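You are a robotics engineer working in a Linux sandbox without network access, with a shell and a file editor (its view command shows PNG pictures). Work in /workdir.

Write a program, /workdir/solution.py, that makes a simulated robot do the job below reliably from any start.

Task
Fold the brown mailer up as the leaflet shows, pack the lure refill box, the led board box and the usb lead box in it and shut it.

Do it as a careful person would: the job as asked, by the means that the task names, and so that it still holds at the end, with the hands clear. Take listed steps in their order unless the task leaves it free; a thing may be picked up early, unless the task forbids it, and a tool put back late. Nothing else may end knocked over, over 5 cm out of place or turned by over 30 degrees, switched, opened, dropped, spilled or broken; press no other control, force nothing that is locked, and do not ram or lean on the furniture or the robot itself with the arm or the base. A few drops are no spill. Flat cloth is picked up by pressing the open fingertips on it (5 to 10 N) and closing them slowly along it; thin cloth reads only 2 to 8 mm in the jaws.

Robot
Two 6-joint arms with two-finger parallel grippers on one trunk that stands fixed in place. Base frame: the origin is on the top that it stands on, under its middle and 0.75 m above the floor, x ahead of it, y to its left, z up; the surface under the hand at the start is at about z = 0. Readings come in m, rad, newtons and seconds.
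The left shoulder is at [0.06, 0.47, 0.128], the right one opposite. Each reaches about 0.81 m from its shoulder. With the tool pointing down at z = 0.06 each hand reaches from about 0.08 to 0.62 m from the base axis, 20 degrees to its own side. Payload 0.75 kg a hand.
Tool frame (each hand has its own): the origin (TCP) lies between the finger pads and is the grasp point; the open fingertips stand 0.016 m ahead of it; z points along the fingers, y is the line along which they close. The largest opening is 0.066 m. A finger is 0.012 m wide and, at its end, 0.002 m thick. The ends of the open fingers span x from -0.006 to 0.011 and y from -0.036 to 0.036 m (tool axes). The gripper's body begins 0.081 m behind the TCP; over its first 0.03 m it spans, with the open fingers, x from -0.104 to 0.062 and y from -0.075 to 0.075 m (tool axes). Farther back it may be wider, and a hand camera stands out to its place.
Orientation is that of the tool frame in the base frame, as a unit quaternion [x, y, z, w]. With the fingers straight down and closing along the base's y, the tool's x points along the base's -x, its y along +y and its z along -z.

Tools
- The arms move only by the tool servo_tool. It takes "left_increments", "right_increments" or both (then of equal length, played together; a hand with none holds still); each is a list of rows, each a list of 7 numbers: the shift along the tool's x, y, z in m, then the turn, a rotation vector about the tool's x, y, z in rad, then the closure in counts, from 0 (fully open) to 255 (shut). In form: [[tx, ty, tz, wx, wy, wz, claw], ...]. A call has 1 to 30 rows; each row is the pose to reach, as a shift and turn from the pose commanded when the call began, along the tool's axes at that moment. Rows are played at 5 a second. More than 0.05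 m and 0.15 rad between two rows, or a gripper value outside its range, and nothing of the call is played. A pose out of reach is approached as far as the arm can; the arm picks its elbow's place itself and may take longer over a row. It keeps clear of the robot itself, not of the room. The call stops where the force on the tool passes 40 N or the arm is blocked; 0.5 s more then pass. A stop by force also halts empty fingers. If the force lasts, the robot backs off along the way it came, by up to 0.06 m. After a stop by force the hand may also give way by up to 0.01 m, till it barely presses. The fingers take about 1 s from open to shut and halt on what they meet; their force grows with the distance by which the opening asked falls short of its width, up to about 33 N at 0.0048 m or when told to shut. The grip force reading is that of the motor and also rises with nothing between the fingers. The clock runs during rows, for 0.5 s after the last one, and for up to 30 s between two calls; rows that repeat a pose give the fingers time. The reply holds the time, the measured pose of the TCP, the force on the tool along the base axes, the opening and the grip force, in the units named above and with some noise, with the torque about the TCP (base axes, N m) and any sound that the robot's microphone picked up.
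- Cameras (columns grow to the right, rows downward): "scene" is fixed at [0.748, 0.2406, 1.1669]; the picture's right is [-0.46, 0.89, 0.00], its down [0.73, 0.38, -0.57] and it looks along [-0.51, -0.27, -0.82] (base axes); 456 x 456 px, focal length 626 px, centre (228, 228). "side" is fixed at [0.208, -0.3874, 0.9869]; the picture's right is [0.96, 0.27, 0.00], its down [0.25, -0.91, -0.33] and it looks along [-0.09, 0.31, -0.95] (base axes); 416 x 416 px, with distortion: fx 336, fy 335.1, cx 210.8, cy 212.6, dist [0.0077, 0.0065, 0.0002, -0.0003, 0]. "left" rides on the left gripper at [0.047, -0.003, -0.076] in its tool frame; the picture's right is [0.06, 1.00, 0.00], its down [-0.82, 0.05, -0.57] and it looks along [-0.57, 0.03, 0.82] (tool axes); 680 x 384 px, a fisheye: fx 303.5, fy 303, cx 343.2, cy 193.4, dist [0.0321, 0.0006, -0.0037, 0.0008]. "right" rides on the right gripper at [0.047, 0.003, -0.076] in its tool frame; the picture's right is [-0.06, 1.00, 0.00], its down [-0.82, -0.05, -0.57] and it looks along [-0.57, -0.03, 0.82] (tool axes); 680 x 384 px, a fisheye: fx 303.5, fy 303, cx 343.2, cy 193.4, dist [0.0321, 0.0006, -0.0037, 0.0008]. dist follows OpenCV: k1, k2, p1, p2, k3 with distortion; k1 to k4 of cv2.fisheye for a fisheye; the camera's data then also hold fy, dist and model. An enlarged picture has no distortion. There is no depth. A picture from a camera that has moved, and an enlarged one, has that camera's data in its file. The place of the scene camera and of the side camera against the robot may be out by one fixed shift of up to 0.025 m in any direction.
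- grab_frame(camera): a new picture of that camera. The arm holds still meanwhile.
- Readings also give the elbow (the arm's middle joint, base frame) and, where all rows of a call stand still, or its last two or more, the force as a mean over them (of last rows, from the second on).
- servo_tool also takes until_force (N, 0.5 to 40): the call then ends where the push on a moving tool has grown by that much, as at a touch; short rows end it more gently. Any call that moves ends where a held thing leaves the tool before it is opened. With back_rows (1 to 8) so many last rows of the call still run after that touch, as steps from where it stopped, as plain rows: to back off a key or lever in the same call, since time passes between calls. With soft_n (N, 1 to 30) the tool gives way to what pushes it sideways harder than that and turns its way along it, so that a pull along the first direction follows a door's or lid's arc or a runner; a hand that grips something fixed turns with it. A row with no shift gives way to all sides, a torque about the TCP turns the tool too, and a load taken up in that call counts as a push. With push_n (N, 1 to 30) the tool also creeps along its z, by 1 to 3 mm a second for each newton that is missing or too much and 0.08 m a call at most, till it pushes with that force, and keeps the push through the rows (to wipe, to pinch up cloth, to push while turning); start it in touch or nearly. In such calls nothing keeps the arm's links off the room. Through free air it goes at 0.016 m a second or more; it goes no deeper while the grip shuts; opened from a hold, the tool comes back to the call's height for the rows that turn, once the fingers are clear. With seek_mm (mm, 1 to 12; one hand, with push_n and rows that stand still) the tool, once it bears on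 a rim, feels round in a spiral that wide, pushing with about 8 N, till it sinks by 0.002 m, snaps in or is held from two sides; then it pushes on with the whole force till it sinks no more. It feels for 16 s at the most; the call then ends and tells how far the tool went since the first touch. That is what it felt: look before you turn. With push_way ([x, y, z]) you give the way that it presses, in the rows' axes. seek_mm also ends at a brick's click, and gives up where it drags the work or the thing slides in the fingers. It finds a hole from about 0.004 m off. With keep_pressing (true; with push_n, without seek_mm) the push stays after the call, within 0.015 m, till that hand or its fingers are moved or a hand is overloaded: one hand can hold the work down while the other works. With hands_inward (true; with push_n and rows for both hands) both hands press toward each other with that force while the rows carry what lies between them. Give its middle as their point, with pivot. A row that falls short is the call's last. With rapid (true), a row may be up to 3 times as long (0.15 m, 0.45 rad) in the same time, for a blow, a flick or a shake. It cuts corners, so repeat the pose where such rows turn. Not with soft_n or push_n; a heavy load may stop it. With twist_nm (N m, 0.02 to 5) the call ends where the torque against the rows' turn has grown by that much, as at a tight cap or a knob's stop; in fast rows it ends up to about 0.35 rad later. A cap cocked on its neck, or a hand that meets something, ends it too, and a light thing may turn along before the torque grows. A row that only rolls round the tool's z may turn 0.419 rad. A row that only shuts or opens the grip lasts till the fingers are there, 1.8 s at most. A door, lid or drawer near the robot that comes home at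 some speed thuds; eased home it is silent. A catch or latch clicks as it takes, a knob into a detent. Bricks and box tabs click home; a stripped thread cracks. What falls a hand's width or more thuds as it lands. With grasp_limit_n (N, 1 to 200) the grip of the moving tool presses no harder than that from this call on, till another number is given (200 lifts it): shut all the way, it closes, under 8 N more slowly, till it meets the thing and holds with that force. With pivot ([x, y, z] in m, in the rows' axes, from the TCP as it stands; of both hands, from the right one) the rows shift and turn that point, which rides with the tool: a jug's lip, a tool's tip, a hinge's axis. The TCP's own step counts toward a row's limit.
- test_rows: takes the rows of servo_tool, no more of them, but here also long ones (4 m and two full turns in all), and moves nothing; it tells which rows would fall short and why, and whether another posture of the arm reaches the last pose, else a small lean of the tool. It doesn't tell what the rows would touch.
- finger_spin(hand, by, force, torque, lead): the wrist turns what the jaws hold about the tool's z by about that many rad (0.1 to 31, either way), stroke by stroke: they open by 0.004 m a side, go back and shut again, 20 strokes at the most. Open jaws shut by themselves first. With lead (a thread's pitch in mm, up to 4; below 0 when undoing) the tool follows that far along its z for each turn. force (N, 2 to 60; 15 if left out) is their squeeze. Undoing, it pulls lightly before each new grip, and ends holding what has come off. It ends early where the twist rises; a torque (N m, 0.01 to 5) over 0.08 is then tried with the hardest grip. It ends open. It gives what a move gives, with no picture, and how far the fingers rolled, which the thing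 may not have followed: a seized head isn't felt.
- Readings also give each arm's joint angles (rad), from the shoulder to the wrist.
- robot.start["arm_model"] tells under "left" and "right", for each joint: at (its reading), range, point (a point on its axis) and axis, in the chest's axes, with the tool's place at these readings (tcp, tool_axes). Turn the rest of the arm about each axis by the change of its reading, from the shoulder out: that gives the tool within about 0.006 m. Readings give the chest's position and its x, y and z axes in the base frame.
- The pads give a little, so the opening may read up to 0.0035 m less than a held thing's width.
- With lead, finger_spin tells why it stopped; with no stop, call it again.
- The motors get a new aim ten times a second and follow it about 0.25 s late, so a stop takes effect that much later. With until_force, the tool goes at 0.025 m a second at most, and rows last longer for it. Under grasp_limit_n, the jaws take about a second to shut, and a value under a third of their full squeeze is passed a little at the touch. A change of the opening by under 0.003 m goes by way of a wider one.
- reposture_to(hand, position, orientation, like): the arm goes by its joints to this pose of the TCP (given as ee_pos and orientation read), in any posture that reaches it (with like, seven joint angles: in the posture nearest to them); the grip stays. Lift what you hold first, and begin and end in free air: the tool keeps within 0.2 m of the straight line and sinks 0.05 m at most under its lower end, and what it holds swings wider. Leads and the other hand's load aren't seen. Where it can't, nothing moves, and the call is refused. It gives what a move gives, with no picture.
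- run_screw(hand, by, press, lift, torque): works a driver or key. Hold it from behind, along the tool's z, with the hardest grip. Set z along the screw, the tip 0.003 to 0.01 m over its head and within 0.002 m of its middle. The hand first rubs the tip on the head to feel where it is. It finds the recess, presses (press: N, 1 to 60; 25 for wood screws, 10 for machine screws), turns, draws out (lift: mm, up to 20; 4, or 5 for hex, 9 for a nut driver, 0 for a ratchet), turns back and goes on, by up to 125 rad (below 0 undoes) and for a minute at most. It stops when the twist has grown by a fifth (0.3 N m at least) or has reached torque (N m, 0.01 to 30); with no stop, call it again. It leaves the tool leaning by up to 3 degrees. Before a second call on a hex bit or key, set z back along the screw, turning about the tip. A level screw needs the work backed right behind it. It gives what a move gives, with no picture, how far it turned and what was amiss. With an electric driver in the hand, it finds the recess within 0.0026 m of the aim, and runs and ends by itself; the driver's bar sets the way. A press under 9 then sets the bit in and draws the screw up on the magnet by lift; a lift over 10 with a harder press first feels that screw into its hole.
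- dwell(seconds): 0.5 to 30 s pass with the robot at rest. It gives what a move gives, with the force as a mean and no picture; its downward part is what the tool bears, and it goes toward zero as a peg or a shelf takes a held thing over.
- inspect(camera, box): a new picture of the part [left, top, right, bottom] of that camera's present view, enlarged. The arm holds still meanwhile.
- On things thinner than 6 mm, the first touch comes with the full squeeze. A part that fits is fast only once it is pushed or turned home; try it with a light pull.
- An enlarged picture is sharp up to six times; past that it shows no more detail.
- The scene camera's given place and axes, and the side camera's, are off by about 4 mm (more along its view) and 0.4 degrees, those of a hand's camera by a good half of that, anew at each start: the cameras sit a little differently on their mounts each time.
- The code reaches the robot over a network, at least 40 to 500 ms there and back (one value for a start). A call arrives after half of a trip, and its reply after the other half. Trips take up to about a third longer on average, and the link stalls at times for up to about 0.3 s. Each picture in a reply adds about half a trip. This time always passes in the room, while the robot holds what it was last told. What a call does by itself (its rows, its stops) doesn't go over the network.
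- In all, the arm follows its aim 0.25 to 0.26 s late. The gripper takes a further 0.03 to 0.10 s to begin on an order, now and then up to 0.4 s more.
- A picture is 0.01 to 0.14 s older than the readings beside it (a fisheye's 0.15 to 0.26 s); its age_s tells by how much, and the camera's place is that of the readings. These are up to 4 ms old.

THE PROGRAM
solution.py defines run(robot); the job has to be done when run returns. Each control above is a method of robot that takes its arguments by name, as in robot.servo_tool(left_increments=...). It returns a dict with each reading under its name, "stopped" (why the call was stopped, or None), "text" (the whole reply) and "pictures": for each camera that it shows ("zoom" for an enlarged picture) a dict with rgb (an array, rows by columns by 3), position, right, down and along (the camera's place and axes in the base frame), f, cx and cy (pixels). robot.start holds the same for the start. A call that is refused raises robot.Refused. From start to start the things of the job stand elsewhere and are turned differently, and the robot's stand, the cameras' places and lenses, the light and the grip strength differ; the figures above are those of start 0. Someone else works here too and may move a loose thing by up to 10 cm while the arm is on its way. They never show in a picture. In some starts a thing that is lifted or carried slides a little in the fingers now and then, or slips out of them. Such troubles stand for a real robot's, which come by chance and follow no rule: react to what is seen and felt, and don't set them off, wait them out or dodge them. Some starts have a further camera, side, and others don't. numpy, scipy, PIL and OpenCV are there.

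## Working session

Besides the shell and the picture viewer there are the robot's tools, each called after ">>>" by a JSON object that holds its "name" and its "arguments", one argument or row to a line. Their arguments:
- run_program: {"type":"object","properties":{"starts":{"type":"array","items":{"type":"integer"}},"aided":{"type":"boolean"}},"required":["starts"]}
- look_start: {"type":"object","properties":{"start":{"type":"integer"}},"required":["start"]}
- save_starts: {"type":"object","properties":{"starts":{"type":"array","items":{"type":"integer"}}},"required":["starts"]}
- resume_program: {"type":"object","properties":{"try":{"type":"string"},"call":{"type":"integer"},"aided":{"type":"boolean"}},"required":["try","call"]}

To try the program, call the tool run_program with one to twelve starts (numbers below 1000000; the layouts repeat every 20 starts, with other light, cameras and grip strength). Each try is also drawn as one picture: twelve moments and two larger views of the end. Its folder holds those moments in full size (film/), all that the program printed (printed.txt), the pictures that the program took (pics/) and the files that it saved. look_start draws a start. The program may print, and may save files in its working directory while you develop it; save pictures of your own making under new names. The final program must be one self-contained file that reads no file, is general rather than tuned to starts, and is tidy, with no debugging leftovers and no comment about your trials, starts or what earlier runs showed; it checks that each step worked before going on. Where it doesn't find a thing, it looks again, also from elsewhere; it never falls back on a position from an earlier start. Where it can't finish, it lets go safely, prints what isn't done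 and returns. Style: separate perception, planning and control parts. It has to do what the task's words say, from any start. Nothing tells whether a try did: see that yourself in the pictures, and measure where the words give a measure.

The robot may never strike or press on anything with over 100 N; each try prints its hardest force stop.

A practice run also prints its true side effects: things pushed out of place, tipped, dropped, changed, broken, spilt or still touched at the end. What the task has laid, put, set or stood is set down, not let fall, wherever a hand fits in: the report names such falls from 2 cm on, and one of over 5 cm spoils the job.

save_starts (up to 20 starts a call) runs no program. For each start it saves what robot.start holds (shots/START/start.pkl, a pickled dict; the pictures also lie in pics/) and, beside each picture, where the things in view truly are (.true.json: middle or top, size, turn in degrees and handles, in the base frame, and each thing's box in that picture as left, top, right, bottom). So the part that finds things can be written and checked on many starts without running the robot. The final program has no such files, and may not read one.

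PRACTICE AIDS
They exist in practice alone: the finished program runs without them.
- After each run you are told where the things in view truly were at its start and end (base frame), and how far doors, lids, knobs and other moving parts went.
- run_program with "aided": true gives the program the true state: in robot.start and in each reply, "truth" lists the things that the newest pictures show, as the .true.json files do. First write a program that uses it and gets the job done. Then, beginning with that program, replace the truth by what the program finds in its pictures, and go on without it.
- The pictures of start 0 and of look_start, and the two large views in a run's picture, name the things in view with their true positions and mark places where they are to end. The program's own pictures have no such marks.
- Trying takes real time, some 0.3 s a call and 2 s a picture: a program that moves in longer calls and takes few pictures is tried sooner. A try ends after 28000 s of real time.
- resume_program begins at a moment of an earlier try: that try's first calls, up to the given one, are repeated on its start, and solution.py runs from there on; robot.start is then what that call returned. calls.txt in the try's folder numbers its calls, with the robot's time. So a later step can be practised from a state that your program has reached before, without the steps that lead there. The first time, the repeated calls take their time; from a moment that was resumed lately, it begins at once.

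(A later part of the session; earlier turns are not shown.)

```bash
cd /workdir; cat src/e_strokes.py
```

```text
# ---- Strokes: what a hand does to the mailer, laid out in the mailer's own frame ----

class Shape:
    """The mailer folded in some way, in its own frame."""

    def __init__(self, folds, place=np.eye(4)):
        self.folds, self.place = folds, place
        self.frames = Mailer(place, folds).frames()

    def degrees(self, name):
        return float(np.degrees(self.folds[name]))

    def but(self, changes):
        """The same with some creases at other angles, given in degrees."""
        return Shape({**self.folds, **{name: rad(angle) for name, angle in changes.items()}}, self.place)

    def rocked(self, s, degrees):
        """The same tilted so that side s goes up, with its lowest point just off the table."""
        tilt = pose(turn(-s * rad(degrees) * Y))
        return Shape(self.folds, pose(p=(5 - apply(tilt, card_points(self.frames))[:, 2].min()) * Z) @ tilt)

    def toward(self, changes, count):
        """The shapes on the way from this one to those changes."""
        return [self.but({name: (1 - share) * self.degrees(name) + share * angle for name, angle in changes.items()})
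                for share in np.linspace(0, 1, count)]

    def at(self, name, reach, along, depth=0.0):
        """Points given from a panel's hinge: toward its end, along the hinge, and off its middle plane (inward)."""
        panel = PANELS[name]
        return apply(self.frames[name], panel.hinge + scaled(reach, panel.outward) + scaled(along, panel.axis) + scaled(depth, Z))

    def way(self, name, direction):
        return self.frames[name][:3, :3] @ direction

    def cloud(self):
        """Points on the card and their panels; of what lies flat only a few, sunk out of the fingertips' way."""
        points = card_points(self.frames)
        raised = points[:, 2] > 6
        return (np.vstack([points[raised], points[~raised][::40] - 9 * Z]),
                np.append(CARD_PANELS[raised], CARD_PANELS[~raised][::40]))

    def behind(self, names, R, reach, along, opening=0.0, finger=0, gap=0.0):
        """Where a fingertip is when it just touches the first panel's outer face there, or its flank any of the panels."""
        normal, spot = self.way(names[0], Z), self.at(names[0], reach, along, -CARD / 2)
        rim = np.vstack([apply(self.frames[name], EDGES.point[EDGES.panel == NAMES.index(name)] - CARD / 2 * Z) for name in names])
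        local = ((rim - spot[..., None, :]) @ R + finger_end(opening, finger)[..., None, :]).astype(np.float32)
        depth = tip_extent(R, normal)
        for normals, offsets in list(zip(PIECE_NORMALS, piece_offsets(opening)))[:len(FINGERS):2]:
            slope = (normal @ R @ normals.T).astype(np.float32).T[..., None] + 1e-9
            passes = (offsets.astype(np.float32)[:, None, None] - np.moveaxis(local @ normals.T.astype(np.float32), -1, 0)) / slope
            enters, leaves = np.where(slope < 0, passes, -np.inf).max(0), np.where(slope > 0, passes, np.inf).min(0)
            depth = np.maximum(depth, np.where(enters < leaves, leaves, 0).max(-1))
        return spot - scaled(depth + gap, normal)


Phase = namedtuple("Phase", "leg shape opening force squeeze touching")


class Strokes:
    """Many ways to do one thing: the phases are common to all, the tool's poses differ."""

    MARGINS = vec(*[2] * len(FINGERS), *[8] * len(PALM))

    def __init__(self, touches, ways, costs, grip=(200, 200), wait=0):
        """grip limits the jaws' force as they take hold, and afterward; wait is how many seconds the crease is held."""
        self.touches, self.ways, self.costs = np.array([name in touches for name in NAMES]), ways, costs
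        self.grip, self.wait = grip, wait
        self.phases, self.poses, self.verdicts = [], [], {}

    def add(self, leg, shape, R, point, opening, finger=0, force=NO_FORCE, squeeze=0.0, touching=True):
        """A phase with the end of one finger's pad (finger -1 or 1, 0 for between both) at the point."""
        self.poses.append(stack_poses(R, point - (R @ finger_end(opening, finger)[..., None])[..., 0]))
        self.phases.append(Phase(leg, shape, opening, force, squeeze, touching))

    def tools(self):
        return np.stack(self.poses, 1)

    def openings(self):
        return vec(*(phase.opening for phase in self.phases))

    def above_table(self):
        lows = np.min([hand_lows(tools, phase.opening) for tools, phase in zip(self.poses, self.phases)], 0)
        return (lows[:, :len(FINGERS)].min(1) > -2.5) & (lows[:, len(FINGERS):].min(1) > 8)

    def clears(self, index, cloud=None):
        """Whether the hand keeps off all card but what its fingers are to touch."""
        for tool, phase in list(zip(self.tools[index], self.phases))[::-1]:
            points, panels = cloud or phase.shape.cloud
            gaps = hand_distances(tool, phase.opening, points)
            if phase.touching:
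                gaps[:len(FINGERS), self.touches[panels]] = np.inf
            if (gaps.min(1) < self.MARGINS).any():
                return False
        return True

    def sound(self, index):
        if index not in self.verdicts:
            self.verdicts[index] = self.above_table[index] and self.clears(index)
        return self.verdicts[index]

    def swept(self, count=None):
        """The card in all shapes that it takes during the first so many phases."""
        clouds = [shape.cloud for shape in {id(phase.shape): phase.shape for phase in self.phases[:count]}.values()]
        points, panels = (np.concatenate(part) for part in zip(*clouds))
        kept = np.unique(np.round(points / 7) @ vec(1, 1e3, 1e6), return_index=True)[1]
        return points[kept], panels[kept]

    def holding(self):
        """The phase in which a holding hand stays while the other works."""
        return [max(i for i, phase in enumerate(self.phases) if phase.leg in ("grip", "down"))]

    def shape_after(self, leg):
        return [phase.shape for phase in self.phases if phase.leg == leg][-1]

    def keys(self, index, place, *legs):
        return [Key(place @ tool, phase.opening, place[:3, :3] @ phase.force, phase.squeeze)
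                for tool, phase in zip(self.tools[index], self.phases) if phase.leg in legs]


def combinations(**options):
    """All combinations of the options, as a record array."""
    return np.rec.fromarrays([grid.ravel() for grid in np.meshgrid(*options.values())], names=list(options))


def finger_end(opening, finger):
    return vec(TIP_X, 0, TIP) + scaled(finger * opening / 2, Y)


def leaning(outward, out, aside, flip):
    """Tools that close along `outward` and lean that way by `out` and along the crease by `aside` degrees."""
    out, aside = rad(out), rad(aside)
    up = scaled(np.cos(aside), scaled(np.cos(out), Z) + scaled(np.sin(out), outward)) + scaled(np.sin(aside), np.cross(outward, Z))
    closing = scaled(flip, scaled(np.cos(out), outward) - scaled(np.sin(out), Z))
    return np.stack([np.cross(up, closing), closing, -up], -1)


def pointing(azimuth, lean, roll):
    """Tools whose hand leans toward the azimuth; all in degrees."""
    return spin(2, rad(azimuth)) @ spin(1, rad(lean)) @ spin(2, rad(roll)) @ np.diag([-1.0, 1, -1])


def tip_extent(R, direction):
    """How far the shut fingers' end stands out from its middle in a direction."""
    return np.abs(direction @ R) @ vec(6, 2.3, 0)


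def settled(degrees):
    """About where a crease comes to rest after being folded so far."""
    return max(0.62 * degrees - 8, 0)


def stand_on(strokes, shape, R, anvil, opening, height, press):
    """The phases in which the inner fingertip comes straight down on the card from a height."""
    inner = -strokes.ways.flip
    strokes.add("hover", shape, R, anvil + height * Z, opening, inner)
    strokes.add("near", shape, R, anvil + 4 * Z, opening, inner)
    strokes.add("set", shape, R, anvil, opening, inner, press / 5)
    strokes.add("set", shape, R, anvil, opening, inner, press)


def feel_for_edge(strokes, shape, outward, R, anvil, opening, press):
    """The same for flat card: the outer fingertip slides over the table till it shoves the card's edge along."""
    ways = strokes.ways
    steep, edge = leaning(outward, 9, ways.aside, ways.flip), anvil + opening * outward - CARD * Z
    for leg, beyond, height, force in (("hover", 12, 16, 0), ("near", 12, 4, 0), ("set", 12, 0, 3), ("set", 4, 0, 3), ("set", -3, 0, 3)):
        strokes.add(leg, shape, steep, edge + beyond * outward + height * Z, opening, ways.flip, -force * Z)
    strokes.add("set", shape, R, anvil, opening, -ways.flip, press / 3)
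    strokes.add("set", shape, R, anvil, opening, -ways.flip, press)


def on_card(panel, ways, reach):
    """Where a fingertip stands on the flat card, so far from a panel's hinge."""
    return panel.hinge + scaled(ways.along, panel.axis) + reach * panel.outward + scaled(CARD / 2 + 6 * np.abs(np.sin(rad(ways.aside))), Z)


def scissors(shape, name, places, lean, grip):
    """One fingertip stands on a panel's crease while the other grips its end; then the hand rolls over.

    A flat panel is taken gently, and gripped harder once the hand's weight is on the inner finger; the hand drags
    the card a little, so that the table's friction keeps it against the outer finger.
    A panel that already stands steeply slides up the finger as the jaws shut, till it is pinched.
    """
    panel, start, press = PANELS[name], shape.degrees(name), -15 * Z
    touches = [name, panel.parent] + [("inner", name[1])] * (name[0] == "top")
    length = panel.length + sum(PANELS[more].length for more in touches[2:])
    flat, steep = start < 6, start > 32
    seat = length - OPEN if flat and length > 60 else max(length * np.cos(rad(start)) - 59.5, -0.8)
    after = shape.but({name: settled(lean + (78 if steep else start))})

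    def span(lead):
        return max(length * (np.cos(rad(lead)) - 0.15 * np.sin(rad(lead)) * (not flat)) - seat, 2)

    def add(leg, angle, drag=0.0):
        lead = start + (90 - start) * steep * angle / lean
        turned, rolled = shape.but({name: lead + angle}), turn(panel.axis * rad(angle)) @ R
        point = anvil + 2.3 * np.sin(rad(angle)) * Z
        strokes.add(leg, turned, rolled, point, span(lead), inner, press - drag * flat * panel.outward, 12)
        return turned, rolled, point, span(lead)

    ways = combinations(along=places, aside=(-32, -16, 0, 16, 32), flip=(-1, 1))
    strokes = Strokes(touches, ways, np.abs(ways.aside) / 40, grip=(6.5 if flat else grip, grip))
    R, inner = leaning(panel.outward, 2.0 * flat, ways.aside, ways.flip), -ways.flip
    anvil = on_card(panel, ways, seat - 6 * flat)
    if flat:
        feel_for_edge(strokes, shape, panel.outward, R, anvil, span(0), press)
        for angle, drag in [(0, 0)] * 4 + [(2, 3), (4, 6)]:
            add("grip", angle, drag)
        for angle in (4, 4, 8, 12, 17):
            add("fold", angle, 6)
    else:
        stand_on(strokes, shape, R, anvil, min(span(start) + 22, 65), 14 + length * np.sin(rad(start)), press)
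        add("grip", 0)
        add("fold", lean / 3)
    add("fold", lean * 2 / 3)
    turned, R, point, opening = add("fold", lean)
    strokes.add("open", turned, R, point, opening, inner, press / 3)
    strokes.add("open", turned, R, point, OPEN, inner, press / 3)
    strokes.add("leave", after, R, point + 3 * Z, OPEN, inner)
    strokes.add("leave", after, R, point + 10 * Z - (50 if steep else 25) * R[..., 2], OPEN, inner)
    return strokes


def cracks(shape, name, places, angle):
    """Like a nutcracker: one fingertip stands well inside a raised wall, the other presses the wall down toward it."""
    panel, start, press, lean = PANELS[name], shape.degrees(name), -15 * Z, 32
    inside = min(58 - panel.length * np.cos(rad(start)), 44)
    ways = combinations(along=places, aside=(-32, -16, 0, 16, 32), flip=(-1, 1))
    strokes = Strokes([name, panel.parent], ways, np.abs(ways.aside) / 40, wait=10)
    after = shape.but({name: settled(angle) + 2})

    def span(wall, hand):
        wall, between = rad(wall), rad(wall - hand)
        at_tip = (inside * np.sin(wall) + CARD / 2) / np.sin(between)
        at_end = inside * np.cos(rad(hand)) + panel.length * (np.cos(between) - 0.14 * np.sin(between))
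        return min(max(at_tip, at_end), 65)

    def add(leg, shape, hand, opening, **more):
        strokes.add(leg, shape, leaning(panel.outward, -hand, ways.aside, ways.flip), anvil, opening, -ways.flip, **more)

    anvil = on_card(panel, ways, -inside)
    stand_on(strokes, shape, leaning(panel.outward, 0, ways.aside, ways.flip), anvil, 65, 77, press)
    for wall, hand in ((max(start, 85), lean / 2), (100, lean), (125, lean), (angle, lean)):
        add("fold", shape.but({name: wall}), hand, span(wall, hand), force=press, squeeze=3.0 * (wall > 100))
    add("open", shape.but({name: 125}), lean, span(125, lean), force=press / 2)
    add("open", after, lean, 65, force=press / 4)
    add("leave", after, 10, 65, force=press / 8)
    anvil = anvil + 75 * Z
    add("leave", after, 10, 65)
    return strokes


def pinches(shape, name, places, course, asides=range(-45, 46, 15), depth=20):
    """Pinch a panel's end and lead it through a course of legs, shapes and forces."""
    panel = PANELS[name]
    reach, wide = panel.length - depth, 26.0
    ways = combinations(along=places, aside=asides, flip=(-1, 1))
    strokes = Strokes([name], ways, np.abs(ways.aside) / 60)
    held = leaning(panel.outward, 90, ways.aside, ways.flip)
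    R, spot = shape.way(name, held), shape.at(name, reach, ways.along)
    strokes.add("hover", shape, R, spot - scaled(depth - 2 + 26 / np.cos(rad(ways.aside)), R[..., 2]), wide, touching=False)
    strokes.add("near", shape, R, spot, wide)
    for leg, led, force in [("grip", shape, NO_FORCE), *course]:
        R, spot = led.way(name, held), led.at(name, reach, ways.along)
        strokes.add(leg, led, R, spot, CARD, force=force, squeeze=9)
    strokes.add("open", led, R, spot, wide + 10)
    strokes.add("leave", led, R, spot - 45 * R[..., 2], wide + 10)
    return strokes


def slip_under(strokes, shape, R, tip, outward):
    """The phases in which the shut fingers come down beside flat card, and go in under it once it is rocked up."""
    strokes.add("hover", shape, R, tip + 40 * outward + 20 * Z, 0, touching=False)
    strokes.add("near", shape, R, tip + 32 * outward, 0, touching=False)


def pushes(shape, crease, angle, names, spots, leans, wait=0, lifted=None):
    """Fold a crease to an angle by pushing on the first of the named panels from behind with the shut fingers.

    spots gives the fingertips' place on the panel (reach, along) for angles of the crease.
    Where the panel lies flat, lifted is the shape in which it rests on the fingers at first.
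    """
    first, name = lifted or shape, names[0]
    start, hinge = first.degrees(crease), shape.way(crease, PANELS[crease].axis)
    way, after = first.toward({crease: angle}, 8), shape.but({crease: max(settled(angle - 6), start)})
    ways = combinations(azimuth=range(0, 360, 15), lean=leans, roll=range(0, 360, 45), follow=(0, 0.25, 0.5))

    def turned(pushed):
        follow = Rotation.from_rotvec(scaled(ways.follow * rad(pushed.degrees(crease) - start), hinge)).as_matrix()
        return follow @ pointing(ways.azimuth, ways.lean, ways.roll)

    def spot(pushed):
        return [np.interp(pushed.degrees(crease), list(spots), part) for part in zip(*spots.values())]

    fingers = np.array([turned(pushed)[..., 2] for pushed in way])
    facing = np.array([z @ pushed.way(name, Z) for z, pushed in zip(fingers, way)])
    outward = np.sign(spot(first)[1]) * shape.way(name, PANELS[name].axis)
    from_side = len(names) > 1
    apt = (facing[-1] > -0.25) & (fingers[0] @ outward < -0.5) if from_side else facing.min(0) > -0.3
    apt &= fingers.max(0)[:, 2] < -0.2
    ways, facing = ways[apt], facing[[-1] if from_side else [0, -1]][:, apt]
    strokes = Strokes(names, ways, ways.lean / 200 + ways.follow / 4 + 0.5 * ramp(facing, 0.3, -0.3).sum(0), wait=wait)

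    def tips(pushed, gap=0.0):
        return turned(pushed), pushed.behind(names, turned(pushed), *spot(pushed), gap=gap)

    def add(leg, pushed, gap=0.0, back=0.0):
        R, tip = tips(pushed, gap)
        strokes.add(leg, pushed, R, tip - back * R[..., 2], 0, touching=not gap)

    if lifted:
        slip_under(strokes, shape, *tips(lifted), outward)
        add("near", lifted)
    else:
        add("hover", shape, 9, 35)
        add("near", shape, 9)
    for pushed in way[1:]:
        add("fold", pushed)
    for pushed in way[-2::-1]:
        if pushed.folds[crease] > after.folds[crease]:
            add("back", pushed)
    add("back", after, 12)
    add("leave", after, 14, 35)
    return strokes


def rolls(shape, s, lifted=None):
    """Raise a side wall and roll its inner wall in: one finger pushes the inner wall round, the other backs the outer.

    The push comes close to the inner wall's root, so that the top strip's crease gives first and the strip caps the ears.
    """
    outer, top, inner, ears = ("outer", s), ("top", s), ("inner", s), [("front ear", s), ("back ear", s)]
    first = lifted or shape
    start, bent = first.degrees(outer), first.degrees(top) + first.degrees(inner)
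    ways = combinations(along=(-24, -12, 0, 12, 24), aside=(-30, -20, -10, 0, 10, 20, 30), flip=(-1, 1))
    strokes = Strokes([outer, top, inner, *ears], ways, np.abs(ways.aside) / 50 + np.abs(ways.along) / 100)

    def tips(raised, rolled, lean, reach, gap=0.0):
        strip = np.interp(rolled, (bent, max(bent + 1, 102)), (first.degrees(top), 90))
        now = shape.but({outer: raised, top: strip, inner: rolled - strip, **dict.fromkeys(ears if raised > 80 else (), 90)})
        R = leaning(s * X, lean, ways.aside, ways.flip)
        tip, outward = now.behind([inner], R, reach, ways.along, gap=gap), now.way(inner, s * X)
        return now, R, tip + scaled(np.maximum(tip_extent(R, Z) + 4 - tip[:, 2], 0) / max(outward[2], 0.3), outward)

    def add(leg, raised, rolled, lean, reach, opening=None, gap=0.0, back=0.0):
        now, R, tip = tips(raised, rolled, lean, reach, gap)
        if opening is None:
            opening = min((OUTER_X + 2.5 - np.median(s * tip[:, 0])) / np.cos(rad(lean)), OPEN)
        strokes.add(leg, now, R, tip - back * R[..., 2], opening, -ways.flip, touching=not gap)
        return now, R

    reach = np.interp(start + bent, (35, 70), (42, 34))
    if lifted:
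        slip_under(strokes, shape, *tips(start, bent, 46, reach)[1:], s * X)
        add("near", start, bent, 46, reach, 0)
    else:
        add("hover", start, bent, 46, reach, 0, gap=4, back=30)
        add("near", start, bent, 46, reach, 0, gap=4)
    for raised, opening in zip(np.linspace(start, 90, 6)[1:], (0, 0, 15, 40, 55)):
        add("fold", raised, bent + 6, 48 - raised / 12, 40 - raised / 5.5, opening)
    for rolled, opening in zip(np.linspace(bent + 6, max(bent + 12, 98), 4)[1:], (55, 50, None)):
        add("fold", 90, rolled, 42 - rolled / 12, 24, opening)
    add("fold", 90, 112, 24, 28)
    add("finish", 90, 130, 15, 36)
    add("finish", 90, 148, 6, 42)
    done, R = add("finish", 90, 165, 0, 44)
    done = done.but({top: 90, inner: 90})
    middle = done.at(outer, 21, ways.along, (TOP_X - INNER_X) / -2)
    strokes.add("finish", done, R, middle, 10, squeeze=10)
    strokes.add("open", done, R, middle, 30)
    strokes.add("open", done, R, middle + 14 * s * X + 6 * Z, OPEN)
    strokes.add("leave", done, R, middle + 14 * s * X + 62 * Z, OPEN)
    return strokes


def presses(shape, xs, ys, push=16.0, leans=(0, 16, 32, 46), turns=range(0, 360, 45)):
    """Hold the mailer by pressing the shut fingers on card that lies flat."""
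    ways = combinations(x=xs, y=ys, azimuth=range(0, 360, 30), lean=leans, roll=turns)
    ways = ways[(ways.lean > 0) | (ways.azimuth == 0)]
    strokes = Strokes([], ways, ways.lean / 80)
    R = pointing(ways.azimuth, ways.lean, ways.roll)
    tip = np.column_stack([ways.x, ways.y, CARD + tip_extent(R, Z)])
    strokes.add("hover", shape, R, tip + 12 * Z - 25 * R[..., 2], 0)
    strokes.add("near", shape, R, tip + 5 * Z, 0)
    strokes.add("set", shape, R, tip, 0, force=-push / 5 * Z)
    strokes.add("grip", shape, R, tip, 0, force=-push * Z)
    strokes.add("leave", shape, R, tip + 5 * Z, 0)
    strokes.add("leave", shape, R, tip + 12 * Z - 25 * R[..., 2], 0)
    return strokes


# ---- Which arm plays which stroke, and where the mailer has to stand for it ----

class Choice(namedtuple("Choice", "cost side strokes index joints")):
    def keys(self, place, *legs):
        return self.strokes.keys(self.index, place, *legs)


Plan = namedtuple("Plan", "cost work hold")


def comfort(q):
    """The cost of playing each row of postures; infinite where the arm cannot."""
    room = joint_room(q).min(-1)
    smooth = np.abs(np.diff(q, axis=-2)).max((-1, -2), initial=0) < 1.3
    cramped = ramp(q[..., 2].max(-1), 2.2, 2.6)
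    return np.where((room > 0) & smooth, 2 * ramp(room, 0.45, 0) ** 2 + ramp(q[..., 4].min(-1), 0.8, 0.2) + 1.5 * cramped, np.inf)


class Step:
    """The strokes that would do one step, and the holds of which the other hand has to take one."""

    def __init__(self, strokes, holds=None):
        self.strokes, self.holds = strokes, holds
        self.held = len(list(itertools.takewhile(lambda phase: phase.leg != "finish", strokes.phases)))
        self.swept = strokes.swept()
        first = strokes.phases[0].shape.frames
        moves = [any(np.abs(phase.shape.frames[name] - first[name]).max() > 0.01 for phase in strokes.phases) for name in NAMES]
        self.moving = self.swept[0][np.array(moves)[self.swept[1]] & (self.swept[0][:, 2] > 0)]
        if holds and any(phase.leg == "rock" for phase in holds.phases):
            points = holds.shape_after("rock").cloud[0]
            self.moving = np.vstack([self.moving, points[points[:, 2] > 0]])
        self.hold_clears = functools.cache(lambda index: holds.above_table[index] and holds.clears(index, self.swept))

    @staticmethod
    def playable(strokes, chain, place):
        indices = np.flatnonzero(strokes.above_table)
        q = chain.joints(place @ strokes.tools[indices])
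        costs = comfort(q) + strokes.costs[indices]
        for i in np.argsort(costs)[:np.isfinite(costs).sum()]:
            yield Choice(costs[i], chain.side, strokes, indices[i], q[i])

    def room_left(self, room, places):
        """How far the moving card stays from the fixed things, and the fingertips from the table's rim."""
        tips = self.strokes.tools[0] @ vec(0, 0, TIP, 1)
        spots = np.vstack([PANELS["floor"].outline, tips[tips[:, 2] < 12, :2]])
        return np.minimum(room.card_gap(places, self.moving), room.support(places, spots) + 20)

    def choose(self, chains, room, place, margin=0):
        """The best stroke and arm for it with the mailer at this place, and a hold that keeps out of its way."""
        def free(choice):
            return room.arm_gap(chains[choice.side], choice.joints, choice.strokes.openings, coarse=True).min() > 10 + margin

        if self.room_left(room, place[None])[0] < -3:
            return None
        options = heapq.merge(*(self.playable(self.strokes, chain, place) for chain in chains.values()), key=lambda c: c.cost)
        grips, best = {}, None
        for work in itertools.islice((c for c in options if self.strokes.sound(c.index) and free(c)), 10):
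            if self.holds is None:
                return Plan(work.cost, work, None)
            if best and work.cost > best.work.cost + 0.3:
                break
            other = OTHER[work.side]
            if other not in grips:
                grips[other] = (c for c in self.playable(self.holds, chains[other], place) if self.hold_clears(c.index) and free(c))
            grips[other], holds = itertools.tee(grips[other])
            body = Body(chains[work.side], work.joints[:self.held], self.strokes.openings[:self.held])
            for hold in itertools.islice(holds, 120):
                if best and work.cost + hold.cost > best.cost:
                    break
                if body.gaps(Body(chains[other], hold.joints[self.holds.holding], self.holds.openings[self.holds.holding])).min() > 26 + margin:
                    best = Plan(work.cost + hold.cost, work, hold)
        return best

    def promise(self, chains, places):
        """For many places at once, about what the step would cost there if only the arms' reach counted."""
        def least(strokes, good, phases):
            if strokes is None:
                return dict.fromkeys(chains, 0)
            order = np.random.default_rng(0).permutation(np.flatnonzero(strokes.above_table))
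            picked = list(itertools.islice(filter(good, order), 30))
            tools = strokes.tools[picked][:, phases]
            return {side: np.concatenate([
                (comfort(chain.joints(part[:, None, None] @ tools)[..., None, :]).max(-1) + strokes.costs[picked]).min(-1, initial=np.inf)
                for part in np.array_split(places, len(places) // 200 + 1)]) for side, chain in chains.items()}

        last = max(i for i, phase in enumerate(self.strokes.phases) if phase.leg in ("fold", "finish", "set"))
        works, holds = least(self.strokes, self.strokes.sound, [1, (1 + last) // 2, last]), least(self.holds, self.hold_clears, [2])
        return np.minimum(*(works[side] + holds[OTHER[side]] for side in chains))
```

```bash
cd /workdir; cat src/e_tslides.py src/e_umoves.py src/g_bench.py
```

```text
class Slides:
    """All places to which the mailer can be slid, on a grid through where it stands.

    It is led by its front wall; while that is too low to be pinched, it is dragged by a fingertip and cannot be turned.
    """

    STRIDE, TURNS, REGRIP = 20.0, 36, 400.0

    def __init__(self, shape, place, chains, room):
        self.chains, self.room = chains, room
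        xs, ys = (np.arange(low, high, self.STRIDE) + (at - low) % self.STRIDE
                  for at, low, high in zip(place[:2, 3], (0, -330), (480, 330)))
        x, y, yaw = np.meshgrid(xs, ys, heading(place) + np.arange(self.TURNS) * 2 * np.pi / self.TURNS, indexing="ij")
        self.places = stack_poses(spin(2, yaw), np.stack([x, y, 0 * x], -1)).reshape(-1, 4, 4)
        start = np.abs(self.places - place).sum((1, 2)).argmin()
        gaps = room.card_gap(self.places, card_points(shape.frames))
        support = room.support(self.places, PANELS["floor"].outline)
        free = np.flatnonzero((gaps >= min(gaps[start] - 3, 12)) & (support >= min(support[start] - 3, 0)))
        self.dragged = shape.degrees("front") < 44
        if self.dragged:
            self.strokes = presses(shape, (-40, 40), [20], 9, [0], range(0, 360, 120))
        else:
            self.strokes = pinches(shape, "front", (-40, 40), [], (-30, 0, 30))
        self.grips = list(itertools.product(chains, filter(self.strokes.sound, range(len(self.strokes.ways)))))
        nodes = np.full((len(self.grips) + 1, x.size), -1)
        nodes[-1, free] = 0
        for layer, (side, index) in zip(nodes, self.grips):
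            q = chains[side].joints(self.places[free] @ self.strokes.tools[index, [0, 2], None])
            able = np.flatnonzero(joint_room(q).min(0) > 0.04)
            layer[free[able[room.arm_gap(chains[side], q[1, able], 30.0, coarse=True) > 10]]] = 0
        self.layers, self.cells = np.nonzero(nodes == 0)
        nodes[self.layers, self.cells] = np.arange(len(self.cells))
        self.resting = nodes[-1]
        graph = self.graph(nodes.reshape(-1, *x.shape), 1 + 2 * ramp(gaps, 35, 10))
        self.lengths, self.before = csgraph.dijkstra(graph, directed=False, indices=self.resting[start], return_predecessors=True)

    def graph(self, nodes, tightness):
        """Edges between neighbouring places under one grip, and from each grip to the mailer at rest."""
        held, edges = nodes[:-1], []
        steps = list(itertools.product((-1, 0, 1), (-1, 0, 1), [0] if self.dragged else (-1, 0, 1)))
        for step in steps[len(steps) // 2 + 1:]:
            padded = np.pad(held, ((0, 0), (1, 1), (1, 1), (0, 0)), constant_values=-1)
            edges.append((np.roll(padded, step, (1, 2, 3))[:, 1:-1, 1:-1], self.STRIDE * np.linalg.norm(step)))
        costs = vec(*(self.REGRIP / 2 + 100 * self.strokes.costs[index] for _, index in self.grips))[:, None, None, None]
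        edges.append((np.broadcast_to(nodes[-1], held.shape), costs))
        a, b, weights = [], [], []
        for neighbours, cost in edges:
            linked = (held >= 0) & (neighbours >= 0)
            a.append(held[linked])
            b.append(neighbours[linked])
            weights.append(np.broadcast_to(cost, held.shape)[linked] * tightness[self.cells[a[-1]]])
        return sparse.csr_matrix((np.concatenate(weights), (np.concatenate(a), np.concatenate(b))), (len(self.cells),) * 2)

    def toward(self, step, limit):
        """The first grip and its row of places on the way to where the step costs less than the limit, or None."""
        cells = np.flatnonzero(self.resting >= 0)
        cells = cells[np.isfinite(self.lengths[self.resting[cells]]) & (self.lengths[self.resting[cells]] > 0)]
        cells = cells[step.room_left(self.room, self.places[cells]) > 12]
        cells = np.random.default_rng(0).permutation(cells)[:3000]
        if not len(cells):
            return None
        efforts = self.lengths[self.resting[cells]] / 900
        hopes = step.promise(self.chains, self.places[cells]) + efforts
        found = []
        for _ in range(40):
            i = hopes.argmin()
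            if not np.isfinite(hopes[i]) or len(found) == 4:
                break
            place = self.places[cells[i]]
            plan = step.choose(self.chains, self.room, place, margin=6)
            if plan and plan.cost < limit:
                found.append((plan.cost + efforts[i], cells[i]))
            apart = np.linalg.norm((self.places[cells] - place)[:, :2] @ np.diag([140, 0, 0, 1.0]), axis=(1, 2))
            hopes = np.where(apart < 40, np.inf, hopes + 0.5 * ramp(apart, 130, 40) * (plan is None))
        if not found:
            return None
        way = [self.resting[min(found)[1]]]
        while self.before[way[-1]] >= 0:
            way.append(self.before[way[-1]])
        way = list(itertools.takewhile(lambda node: self.layers[node] < len(self.grips), way[-2::-1]))
        (side, index), places = self.grips[self.layers[way[0]]], self.places[self.cells[way]]
        return Choice(0, side, self.strokes, index, self.chains[side].joints(places[0] @ self.strokes.tools[index])), places


# ---- What is to be done next, by the leaflet's order ----

SIDES = (-1, 1)
EARS = [(ear, s) for ear in ("back ear", "front ear") for s in SIDES]
WINGS = [("wing", s) for s in SIDES]
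Move = namedtuple("Move", "name crease step")


def side_holds(shape, push):
    """Holds on the flat side walls, far enough back to keep the floor from tipping over its front edge."""
    return presses(shape, (-158, -145, -115, 115, 145, 158), (0, 24, 46), push, (0, 24, 36, 48))


def front_holds(shape, places, wall, rocked=None):
    """Holds by the front wall, which is led to an angle. The mailer may first be rocked to let a finger in under it."""
    course = [("rock", rocked, NO_FORCE), ("down", shape, NO_FORCE)] if rocked else []
    return pinches(shape, "front", places, course + [("down", shape.but({"front": wall}), -8 * Z)], range(-48, 49, 12))


def lifting_front(shape, tries):
    """The fingers keep off the front wall's notch."""
    start = shape.degrees("front")
    lean, grip = (45, 25) if start > 32 else (52, (13, 16, 11)[tries % 3] if start < 6 else 16)
    return Step(scissors(shape, "front", (-62, -30, 30, 62), lean, grip))


def overfolding_front(shape, tries):
    return Step(cracks(shape, "front", (-45, 0, 45), min(146 + 4 * tries, 154)))


def lifting_lid(shape, tries, s):
    """Raise back wall and lid together by a wing's far corner, where the back wall's crease is the first to give."""
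    flat = shape.degrees("back") < 15
    strokes = pushes(shape, "back", 84, ["lid", *WINGS], {0: (70, s * 118)}, (46, 52), lifted=shape.but({"back": 20}) if flat else None)
    return Step(strokes, front_holds(shape, (-60, -30, 30, 60), shape.degrees("front") - 6, shape.rocked(s, 12) if flat else None))


def overfolding_back(shape, tries, s):
    """The fingers take the lid by a wing and then move to its root, so that its own crease holds."""
    spots = {65: (70, s * 118), 115: (22, s * 62)}
    return Step(pushes(shape, "back", min(147 + 2 * tries, 151), ["lid", *WINGS], spots, (38, 48, 58, 68), 10), side_holds(shape, 16))


def folding_ear(shape, tries, name):
    """Push an ear well in; the side wall does the rest as it rises. A back ear has to be reached round the lid's wing."""
    ear, s = name
    if ear == "front ear":
        strokes = pushes(shape, name, min(135 + 8 * tries, 155), [name], {0: (38, s * (BACK_Y + 24))}, (12, 26, 40, 54))
    else:
        strokes = pushes(shape, name, min(128 + 6 * tries, 137), [name], {0: (44, -s * (BACK_Y + 39))}, (36, 43, 50, 58))
    return Step(strokes, presses(shape, -s * vec(0, 60, 120), (-25, 25), 16))


def rolling(shape, tries, s):
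    inner, places = ("inner", s), s * vec(30, 45, 60)
    if shape.at(inner, PANELS[inner].length, 0)[2] > 32:
        return Step(rolls(shape, s), front_holds(shape, places, 90))
    lifted = shape.but({("outer", s): 14, ("top", s): 6, inner: 6})
    return Step(rolls(shape, s, lifted), front_holds(shape, places, 90, shape.rocked(s, 11 if is_rolled(shape, -s) else 8.5)))


def bend(shape, s):
    return shape.degrees(("top", s)) + shape.degrees(("inner", s))


def is_rolled(shape, s):
    return shape.degrees(("outer", s)) > 80 and bend(shape, s) > 165


def wall_moves(shape, tries):
    """The moves of which one is due for the walls to stand; none when they do. tries counts the moves by name."""
    def short(crease, name, degrees, leeway=1.5):
        return shape.degrees(crease) < degrees - leeway * tries[name, crease]

    def move(name, crease, step, *more):
        return Move((name, crease), crease, lambda shape: step(shape, tries[name, crease], *more))

    if all(shape.degrees(ear) < 45 for ear in EARS):
        if short("front", "lift", 58):
            return [move("lift", "front", lifting_front)]
        if short("front", "overfold", 84, 8):
            return [move("overfold", "front", overfolding_front)]
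        if short("back", "lift", 28):
            return [move("lift", "back", lifting_lid, s) for s in SIDES]
        if short("back", "overfold", 84, 6):
            return [move("overfold", "back", overfolding_back, s) for s in SIDES]
    open_sides = [s for s in SIDES if not is_rolled(shape, s)]
    loose = [ear for ear in EARS if ear[1] in open_sides and short(ear, "fold", 62)]
    if loose:
        return [move("fold", ear, folding_ear, ear) for ear in loose if ear[0] == "back ear" or ("back ear", ear[1]) not in loose]
    return [move("roll", ("inner", s), rolling, s) for s in open_sides]


RAISED = vec(0, -0.6, 1.6, 0, 2.05, 0)
CREDIBLE = 0.7


class Bench:
    """Moves the arms about safely and looks at things; holds what is known of the scene.

    mailer is the mailer as it should be now, and seen as it was last measured.
    """

    def __init__(self, robot):
        self.robot, self.driver = robot, Driver(robot)
        self.arms = self.driver.arms
        self.calibration, self.room, self.mailer, self.seen = Calibration(), None, None, None
        self.firsts = {name: View(picture, name, self.arms[name].read_q if name in SHOULDERS else None)
                       for name, picture in robot.start["pictures"].items()}
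        self.fixed = [name for name in self.firsts if name not in SHOULDERS]
        self.first_hands = [arm.tool[:3, 3] for arm in self.arms.values()]
        self.rng = np.random.default_rng(1)

    @property
    def chains(self):
        return {side: arm.chain for side, arm in self.arms.items()}

    @property
    def shape(self):
        return Shape(self.mailer.folds)

    @property
    def card(self):
        return card_points(self.mailer.frames())

    # ---- Travelling ----

    def surroundings(self, side, other_at=None):
        other = self.arms[OTHER[side]]
        q, opening = other_at or (other.q, other.opening)
        return Surroundings(self.arms[side].chain, self.room, self.card, Body(other.chain, q[None], opening))

    def routes(self, goals, order, clearance):
        """Waypoints for the arms if they go to their goals (posture and opening) in this order, or None."""
        ways = {}
        for side in order:
            arm, (goal, opening) = self.arms[side], goals[side]
            around = self.surroundings(side, goals[OTHER[side]] if ways else None)
            ways[side] = around.route(arm.wanted, goal, (arm.grip, opening), clearance)
            if ways[side] is None:
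                return None
        return ways

    def travel(self, goals, clearances=(25, 8)):
        """Bring one arm or both to their goals; tells whether there was a way."""
        options = itertools.product(clearances, itertools.permutations(goals))
        ways = next(filter(None, (self.routes(goals, order, clearance) for clearance, order in options)), None)
        for side, waypoints in (ways or {}).items():
            if not self.driver.swing(side, waypoints, goals[side][1]):
                self.back_off(side)
                return False
        return ways is not None

    def back_off(self, side, opening=None):
        """Draw a hand back along its fingers and a little up."""
        arm = self.arms[side]
        tool, opening = arm.tool, arm.opening if opening is None else opening
        drawn = nudged(tool, vec(*(10 * Z - 45 * tool[:3, 2]), 0, 0, 0))
        self.driver.follow(side, [Key(tool, opening), Key(drawn if joint_room(arm.chain.joints(drawn)) > -0.1 else tool, opening)])

    def parked(self, side):
        """The arm drawn up high, out of the scene camera's way and with its own camera toward the mailer."""
        chain, middle = self.arms[side].chain, self.mailer.place[:3, 3]
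        way, swerves = middle - SHOULDERS[side], vec(0, -0.5, 0.5, -1, 1)
        q = RAISED + np.outer(np.clip(np.arctan2(way[1], way[0]) + swerves, -2.1, 2.1), np.eye(6)[0])
        way = middle - chain.tool(q)[:, :3, 3]
        q[:, 5] = wrap(q[:, 0] - np.arctan2(way[:, 1], way[:, 0]))
        eye = self.calibration.camera(self.firsts["scene"])[:3, 3]
        balls = np.concatenate([chain.spheres(q), (chain.tool(q) @ vec((0, 0, -40, 1), (0, 0, -120, 1)).T)[:, :3].swapaxes(1, 2)], 1) - eye
        misses = np.linalg.norm(np.cross(balls[:, :, None], unit(self.card[::25] - eye)), axis=-1)
        return q[np.argmin(np.mean(misses.min(1) < 75, 1) + 0.06 * np.abs(swerves))]

    def is_parked(self, side):
        arm = self.arms[side]
        return np.abs(arm.wanted - self.parked(side)).max() < 0.3 and arm.grip == OPEN

    def park(self, *sides):
        for _ in range(3):
            goals = {side: (self.parked(side), OPEN) for side in sides if not self.is_parked(side)}
            if not goals or self.travel(goals):
                return
            for side in goals:
                self.back_off(side)
        raise Trouble("an arm finds no way out")

    # ---- Looking ----

    def pixels(self, source, points):
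        """Where the points would now lie in a camera's whole picture, and that picture's size."""
        whole = self.firsts[source]
        camera = whole.pose
        if source in SHOULDERS:
            camera = self.arms[source].tool @ inverse(Chain(source).tool(whole.read_q)) @ whole.read_pose
        return whole.project(points, camera), vec(*whole.size)

    def shoot(self, source, points=None):
        """A view from a camera; enlarged round the points, if any are given and they leave room for that."""
        pixels, size = self.pixels(source, np.zeros((1, 3)) if points is None else points)
        low, high = pixels.min(0), pixels.max(0)
        half = max(0.56 * (high - low).max(), 40)
        if points is None or half > 0.55 * size.min():
            picture = self.robot.grab_frame(camera=source)["pictures"][source]
        else:
            half = min(half, size.min() / 2)
            middle = np.clip((low + high) / 2, half, size - half)
            box = [int(v) for v in (*(middle - half), *(middle + half))]
            picture = self.robot.inspect(camera=source, box=box)["pictures"]["zoom"]
        view = View(picture, source, self.arms[source].read_q if source in SHOULDERS else None)
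        view.pose = self.calibration.camera(view)
        view.hide_robot([(arm.chain, arm.q, arm.opening) for arm in self.arms.values()], source)
        return view

    def glance(self, sources, *creases):
        """Measure the mailer with these cameras as the arms stand; tells whether it and the creases were made out."""
        sight = measure([self.shoot(source, self.card) for source in sources], self.mailer, self.seen)
        if sight.share < CREDIBLE or sight.doubtful(creases):
            return False
        self.mailer = self.seen = sight.mailer
        return True

    def observe(self, *creases):
        """Measure the mailer with the arms out of the way, and from elsewhere till the creases are certain."""
        self.park(*SHOULDERS)
        views = [self.shoot(source, self.card) for source in ("scene", *SHOULDERS)]
        for attempt in range(5):
            sight = measure(views, self.mailer, self.seen)
            if sight.share < CREDIBLE:
                found = relocate(views, self.mailer)
                sight = max(sight, measure(views, found, self.seen.moved(found.place)), key=lambda sight: sight.share)
            if sight.share >= CREDIBLE:
                self.mailer = sight.mailer
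                if not sight.doubtful(creases) or attempt >= 2:
                    self.seen = self.mailer
                    return
            points = self.card[CARD_PANELS == NAMES.index((sight.doubtful(creases) or ["floor"])[0])]
            views.append(self.peer(points, [view.pose[:3, 3] for view in views], self.card))
        raise Trouble("the mailer cannot be made out")

    def peer(self, points, eyes, framed):
        """A hand camera's view of the points, from a free place that shows them and is far from the eyes used so far."""
        options = []
        for side, chain in self.chains.items():
            q = viewpoints(chain, points.mean(0), (260, 380), (0, 60), 300, self.rng)[:25]
            for posture in q[self.surroundings(side).gaps(q, OPEN) > 50] if len(q) else ():
                eye = apply(chain.tool(posture), CAMERA_AT)
                shown = np.mean(first_hit(self.mailer.frames(), eye, points)[1] > 0.98)
                options.append((shown * min(cdist([eye], eyes).min(), 250), side, posture))
        for _, side, posture in sorted(options, key=lambda option: -option[0])[:4]:
            if self.travel({side: (posture, OPEN)}, (25,)):
                view = self.shoot(side, framed)
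                self.park(side)
                return view
        raise Trouble("no hand can get a better look")

    # ---- Getting to know the scene ----

    def survey(self):
        """Draw the arms up, find blank, board and leaflet, and calibrate arms and cameras against the blank."""
        for side, arm in self.arms.items():
            self.driver.swing(side, [np.append(arm.q[0], RAISED[1:])], OPEN)
        for _ in range(3):
            views = [self.shoot(source) for source in self.fixed]
            self.mailer = self.seen = Mailer(self.search(views, find_blank, "the mailer's blank"))
            for side in SHOULDERS:
                self.driver.swing(side, [self.parked(side)], OPEN)
                views.append(self.shoot(side))
            self.furnish(views)
            if self.calibrate():
                for view in views:
                    view.pose = self.calibration.camera(view)
                return self.furnish(views)
        raise Trouble("the cameras cannot be calibrated against the blank")

    def search(self, views, finder, what):
        """The place of a thing; while the views don't show it, the raised hands look round and add more."""
        for waist, side in [*itertools.product((0, 0.9, -0.9, 1.9, -1.9), SHOULDERS), (None, None)]:
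            found = finder(views)
            if found.score > (0.6 if side else 0.4):
                return found.place
            if side:
                inward = -np.sign(SHOULDERS[side][1])
                self.driver.swing(side, [np.append(np.clip(inward + waist, -2.15, 2.15), RAISED[1:])], OPEN)
                views.append(self.shoot(side))
        raise Trouble(f"{what} is not to be found")

    def furnish(self, views):
        board = self.search(views, functools.partial(find_board, blank=self.mailer), "the board")
        leaflet = self.search(views, functools.partial(find_leaflet, blank=self.mailer), "the leaflet")
        self.room = Room(self.mailer.place, board, leaflet, self.first_hands)

    def calibrate(self):
        """Look at the flat blank from many postures; tells whether all went well and the blank lay still."""
        def use(view):
            self.calibration.sight(view, self.mailer)
            self.mailer = self.seen = self.calibration.solve(self.mailer)
            for name, arm in self.arms.items():
                arm.chain = Chain(name, self.calibration.errors[name])

        self.calibration = Calibration()
        for source in self.fixed:
            use(self.shoot(source, self.card))
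        for side, arm in self.arms.items():
            visited = []
            while self.calibration.count(side) < 7 and len(visited) < self.calibration.count(side) + 5:
                visited.append(self.fresh_viewpoint(side, visited))
                if self.travel({side: (visited[-1], OPEN)}, (25,)):
                    use(self.shoot(side))
            self.park(side)
        before = self.mailer
        return min(map(self.calibration.count, SHOULDERS)) == 7 and self.glance(self.fixed) and before.offset(self.mailer) < 5

    def fresh_viewpoint(self, side, visited):
        """A free posture that shows the blank and differs most from the visited ones."""
        chain, around = self.arms[side].chain, self.surroundings(side)
        targets = apply(self.mailer.place, self.rng.uniform((-70, -20, 0), (70, 110, 0), (3000, 3)))
        farthest = 300 if visited else 380
        q = viewpoints(chain, targets, (farthest - 110, farthest), (0, 55), len(targets), self.rng)
        scale = vec(3, 2, 2, 1.5, 1.5, 0.7)
        novelty = cdist(q * scale, np.array(visited) * scale).min(1) if visited else -np.abs(q - self.parked(side)).sum(1)
        for candidate in q[np.argsort(-np.minimum(novelty, 2.2) - 0.2 * self.rng.random(len(q)))]:
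            if around.gaps(candidate[None], OPEN)[0] > 55:
                return candidate
        raise Trouble(f"the {side} hand cannot get a look at the blank")
```

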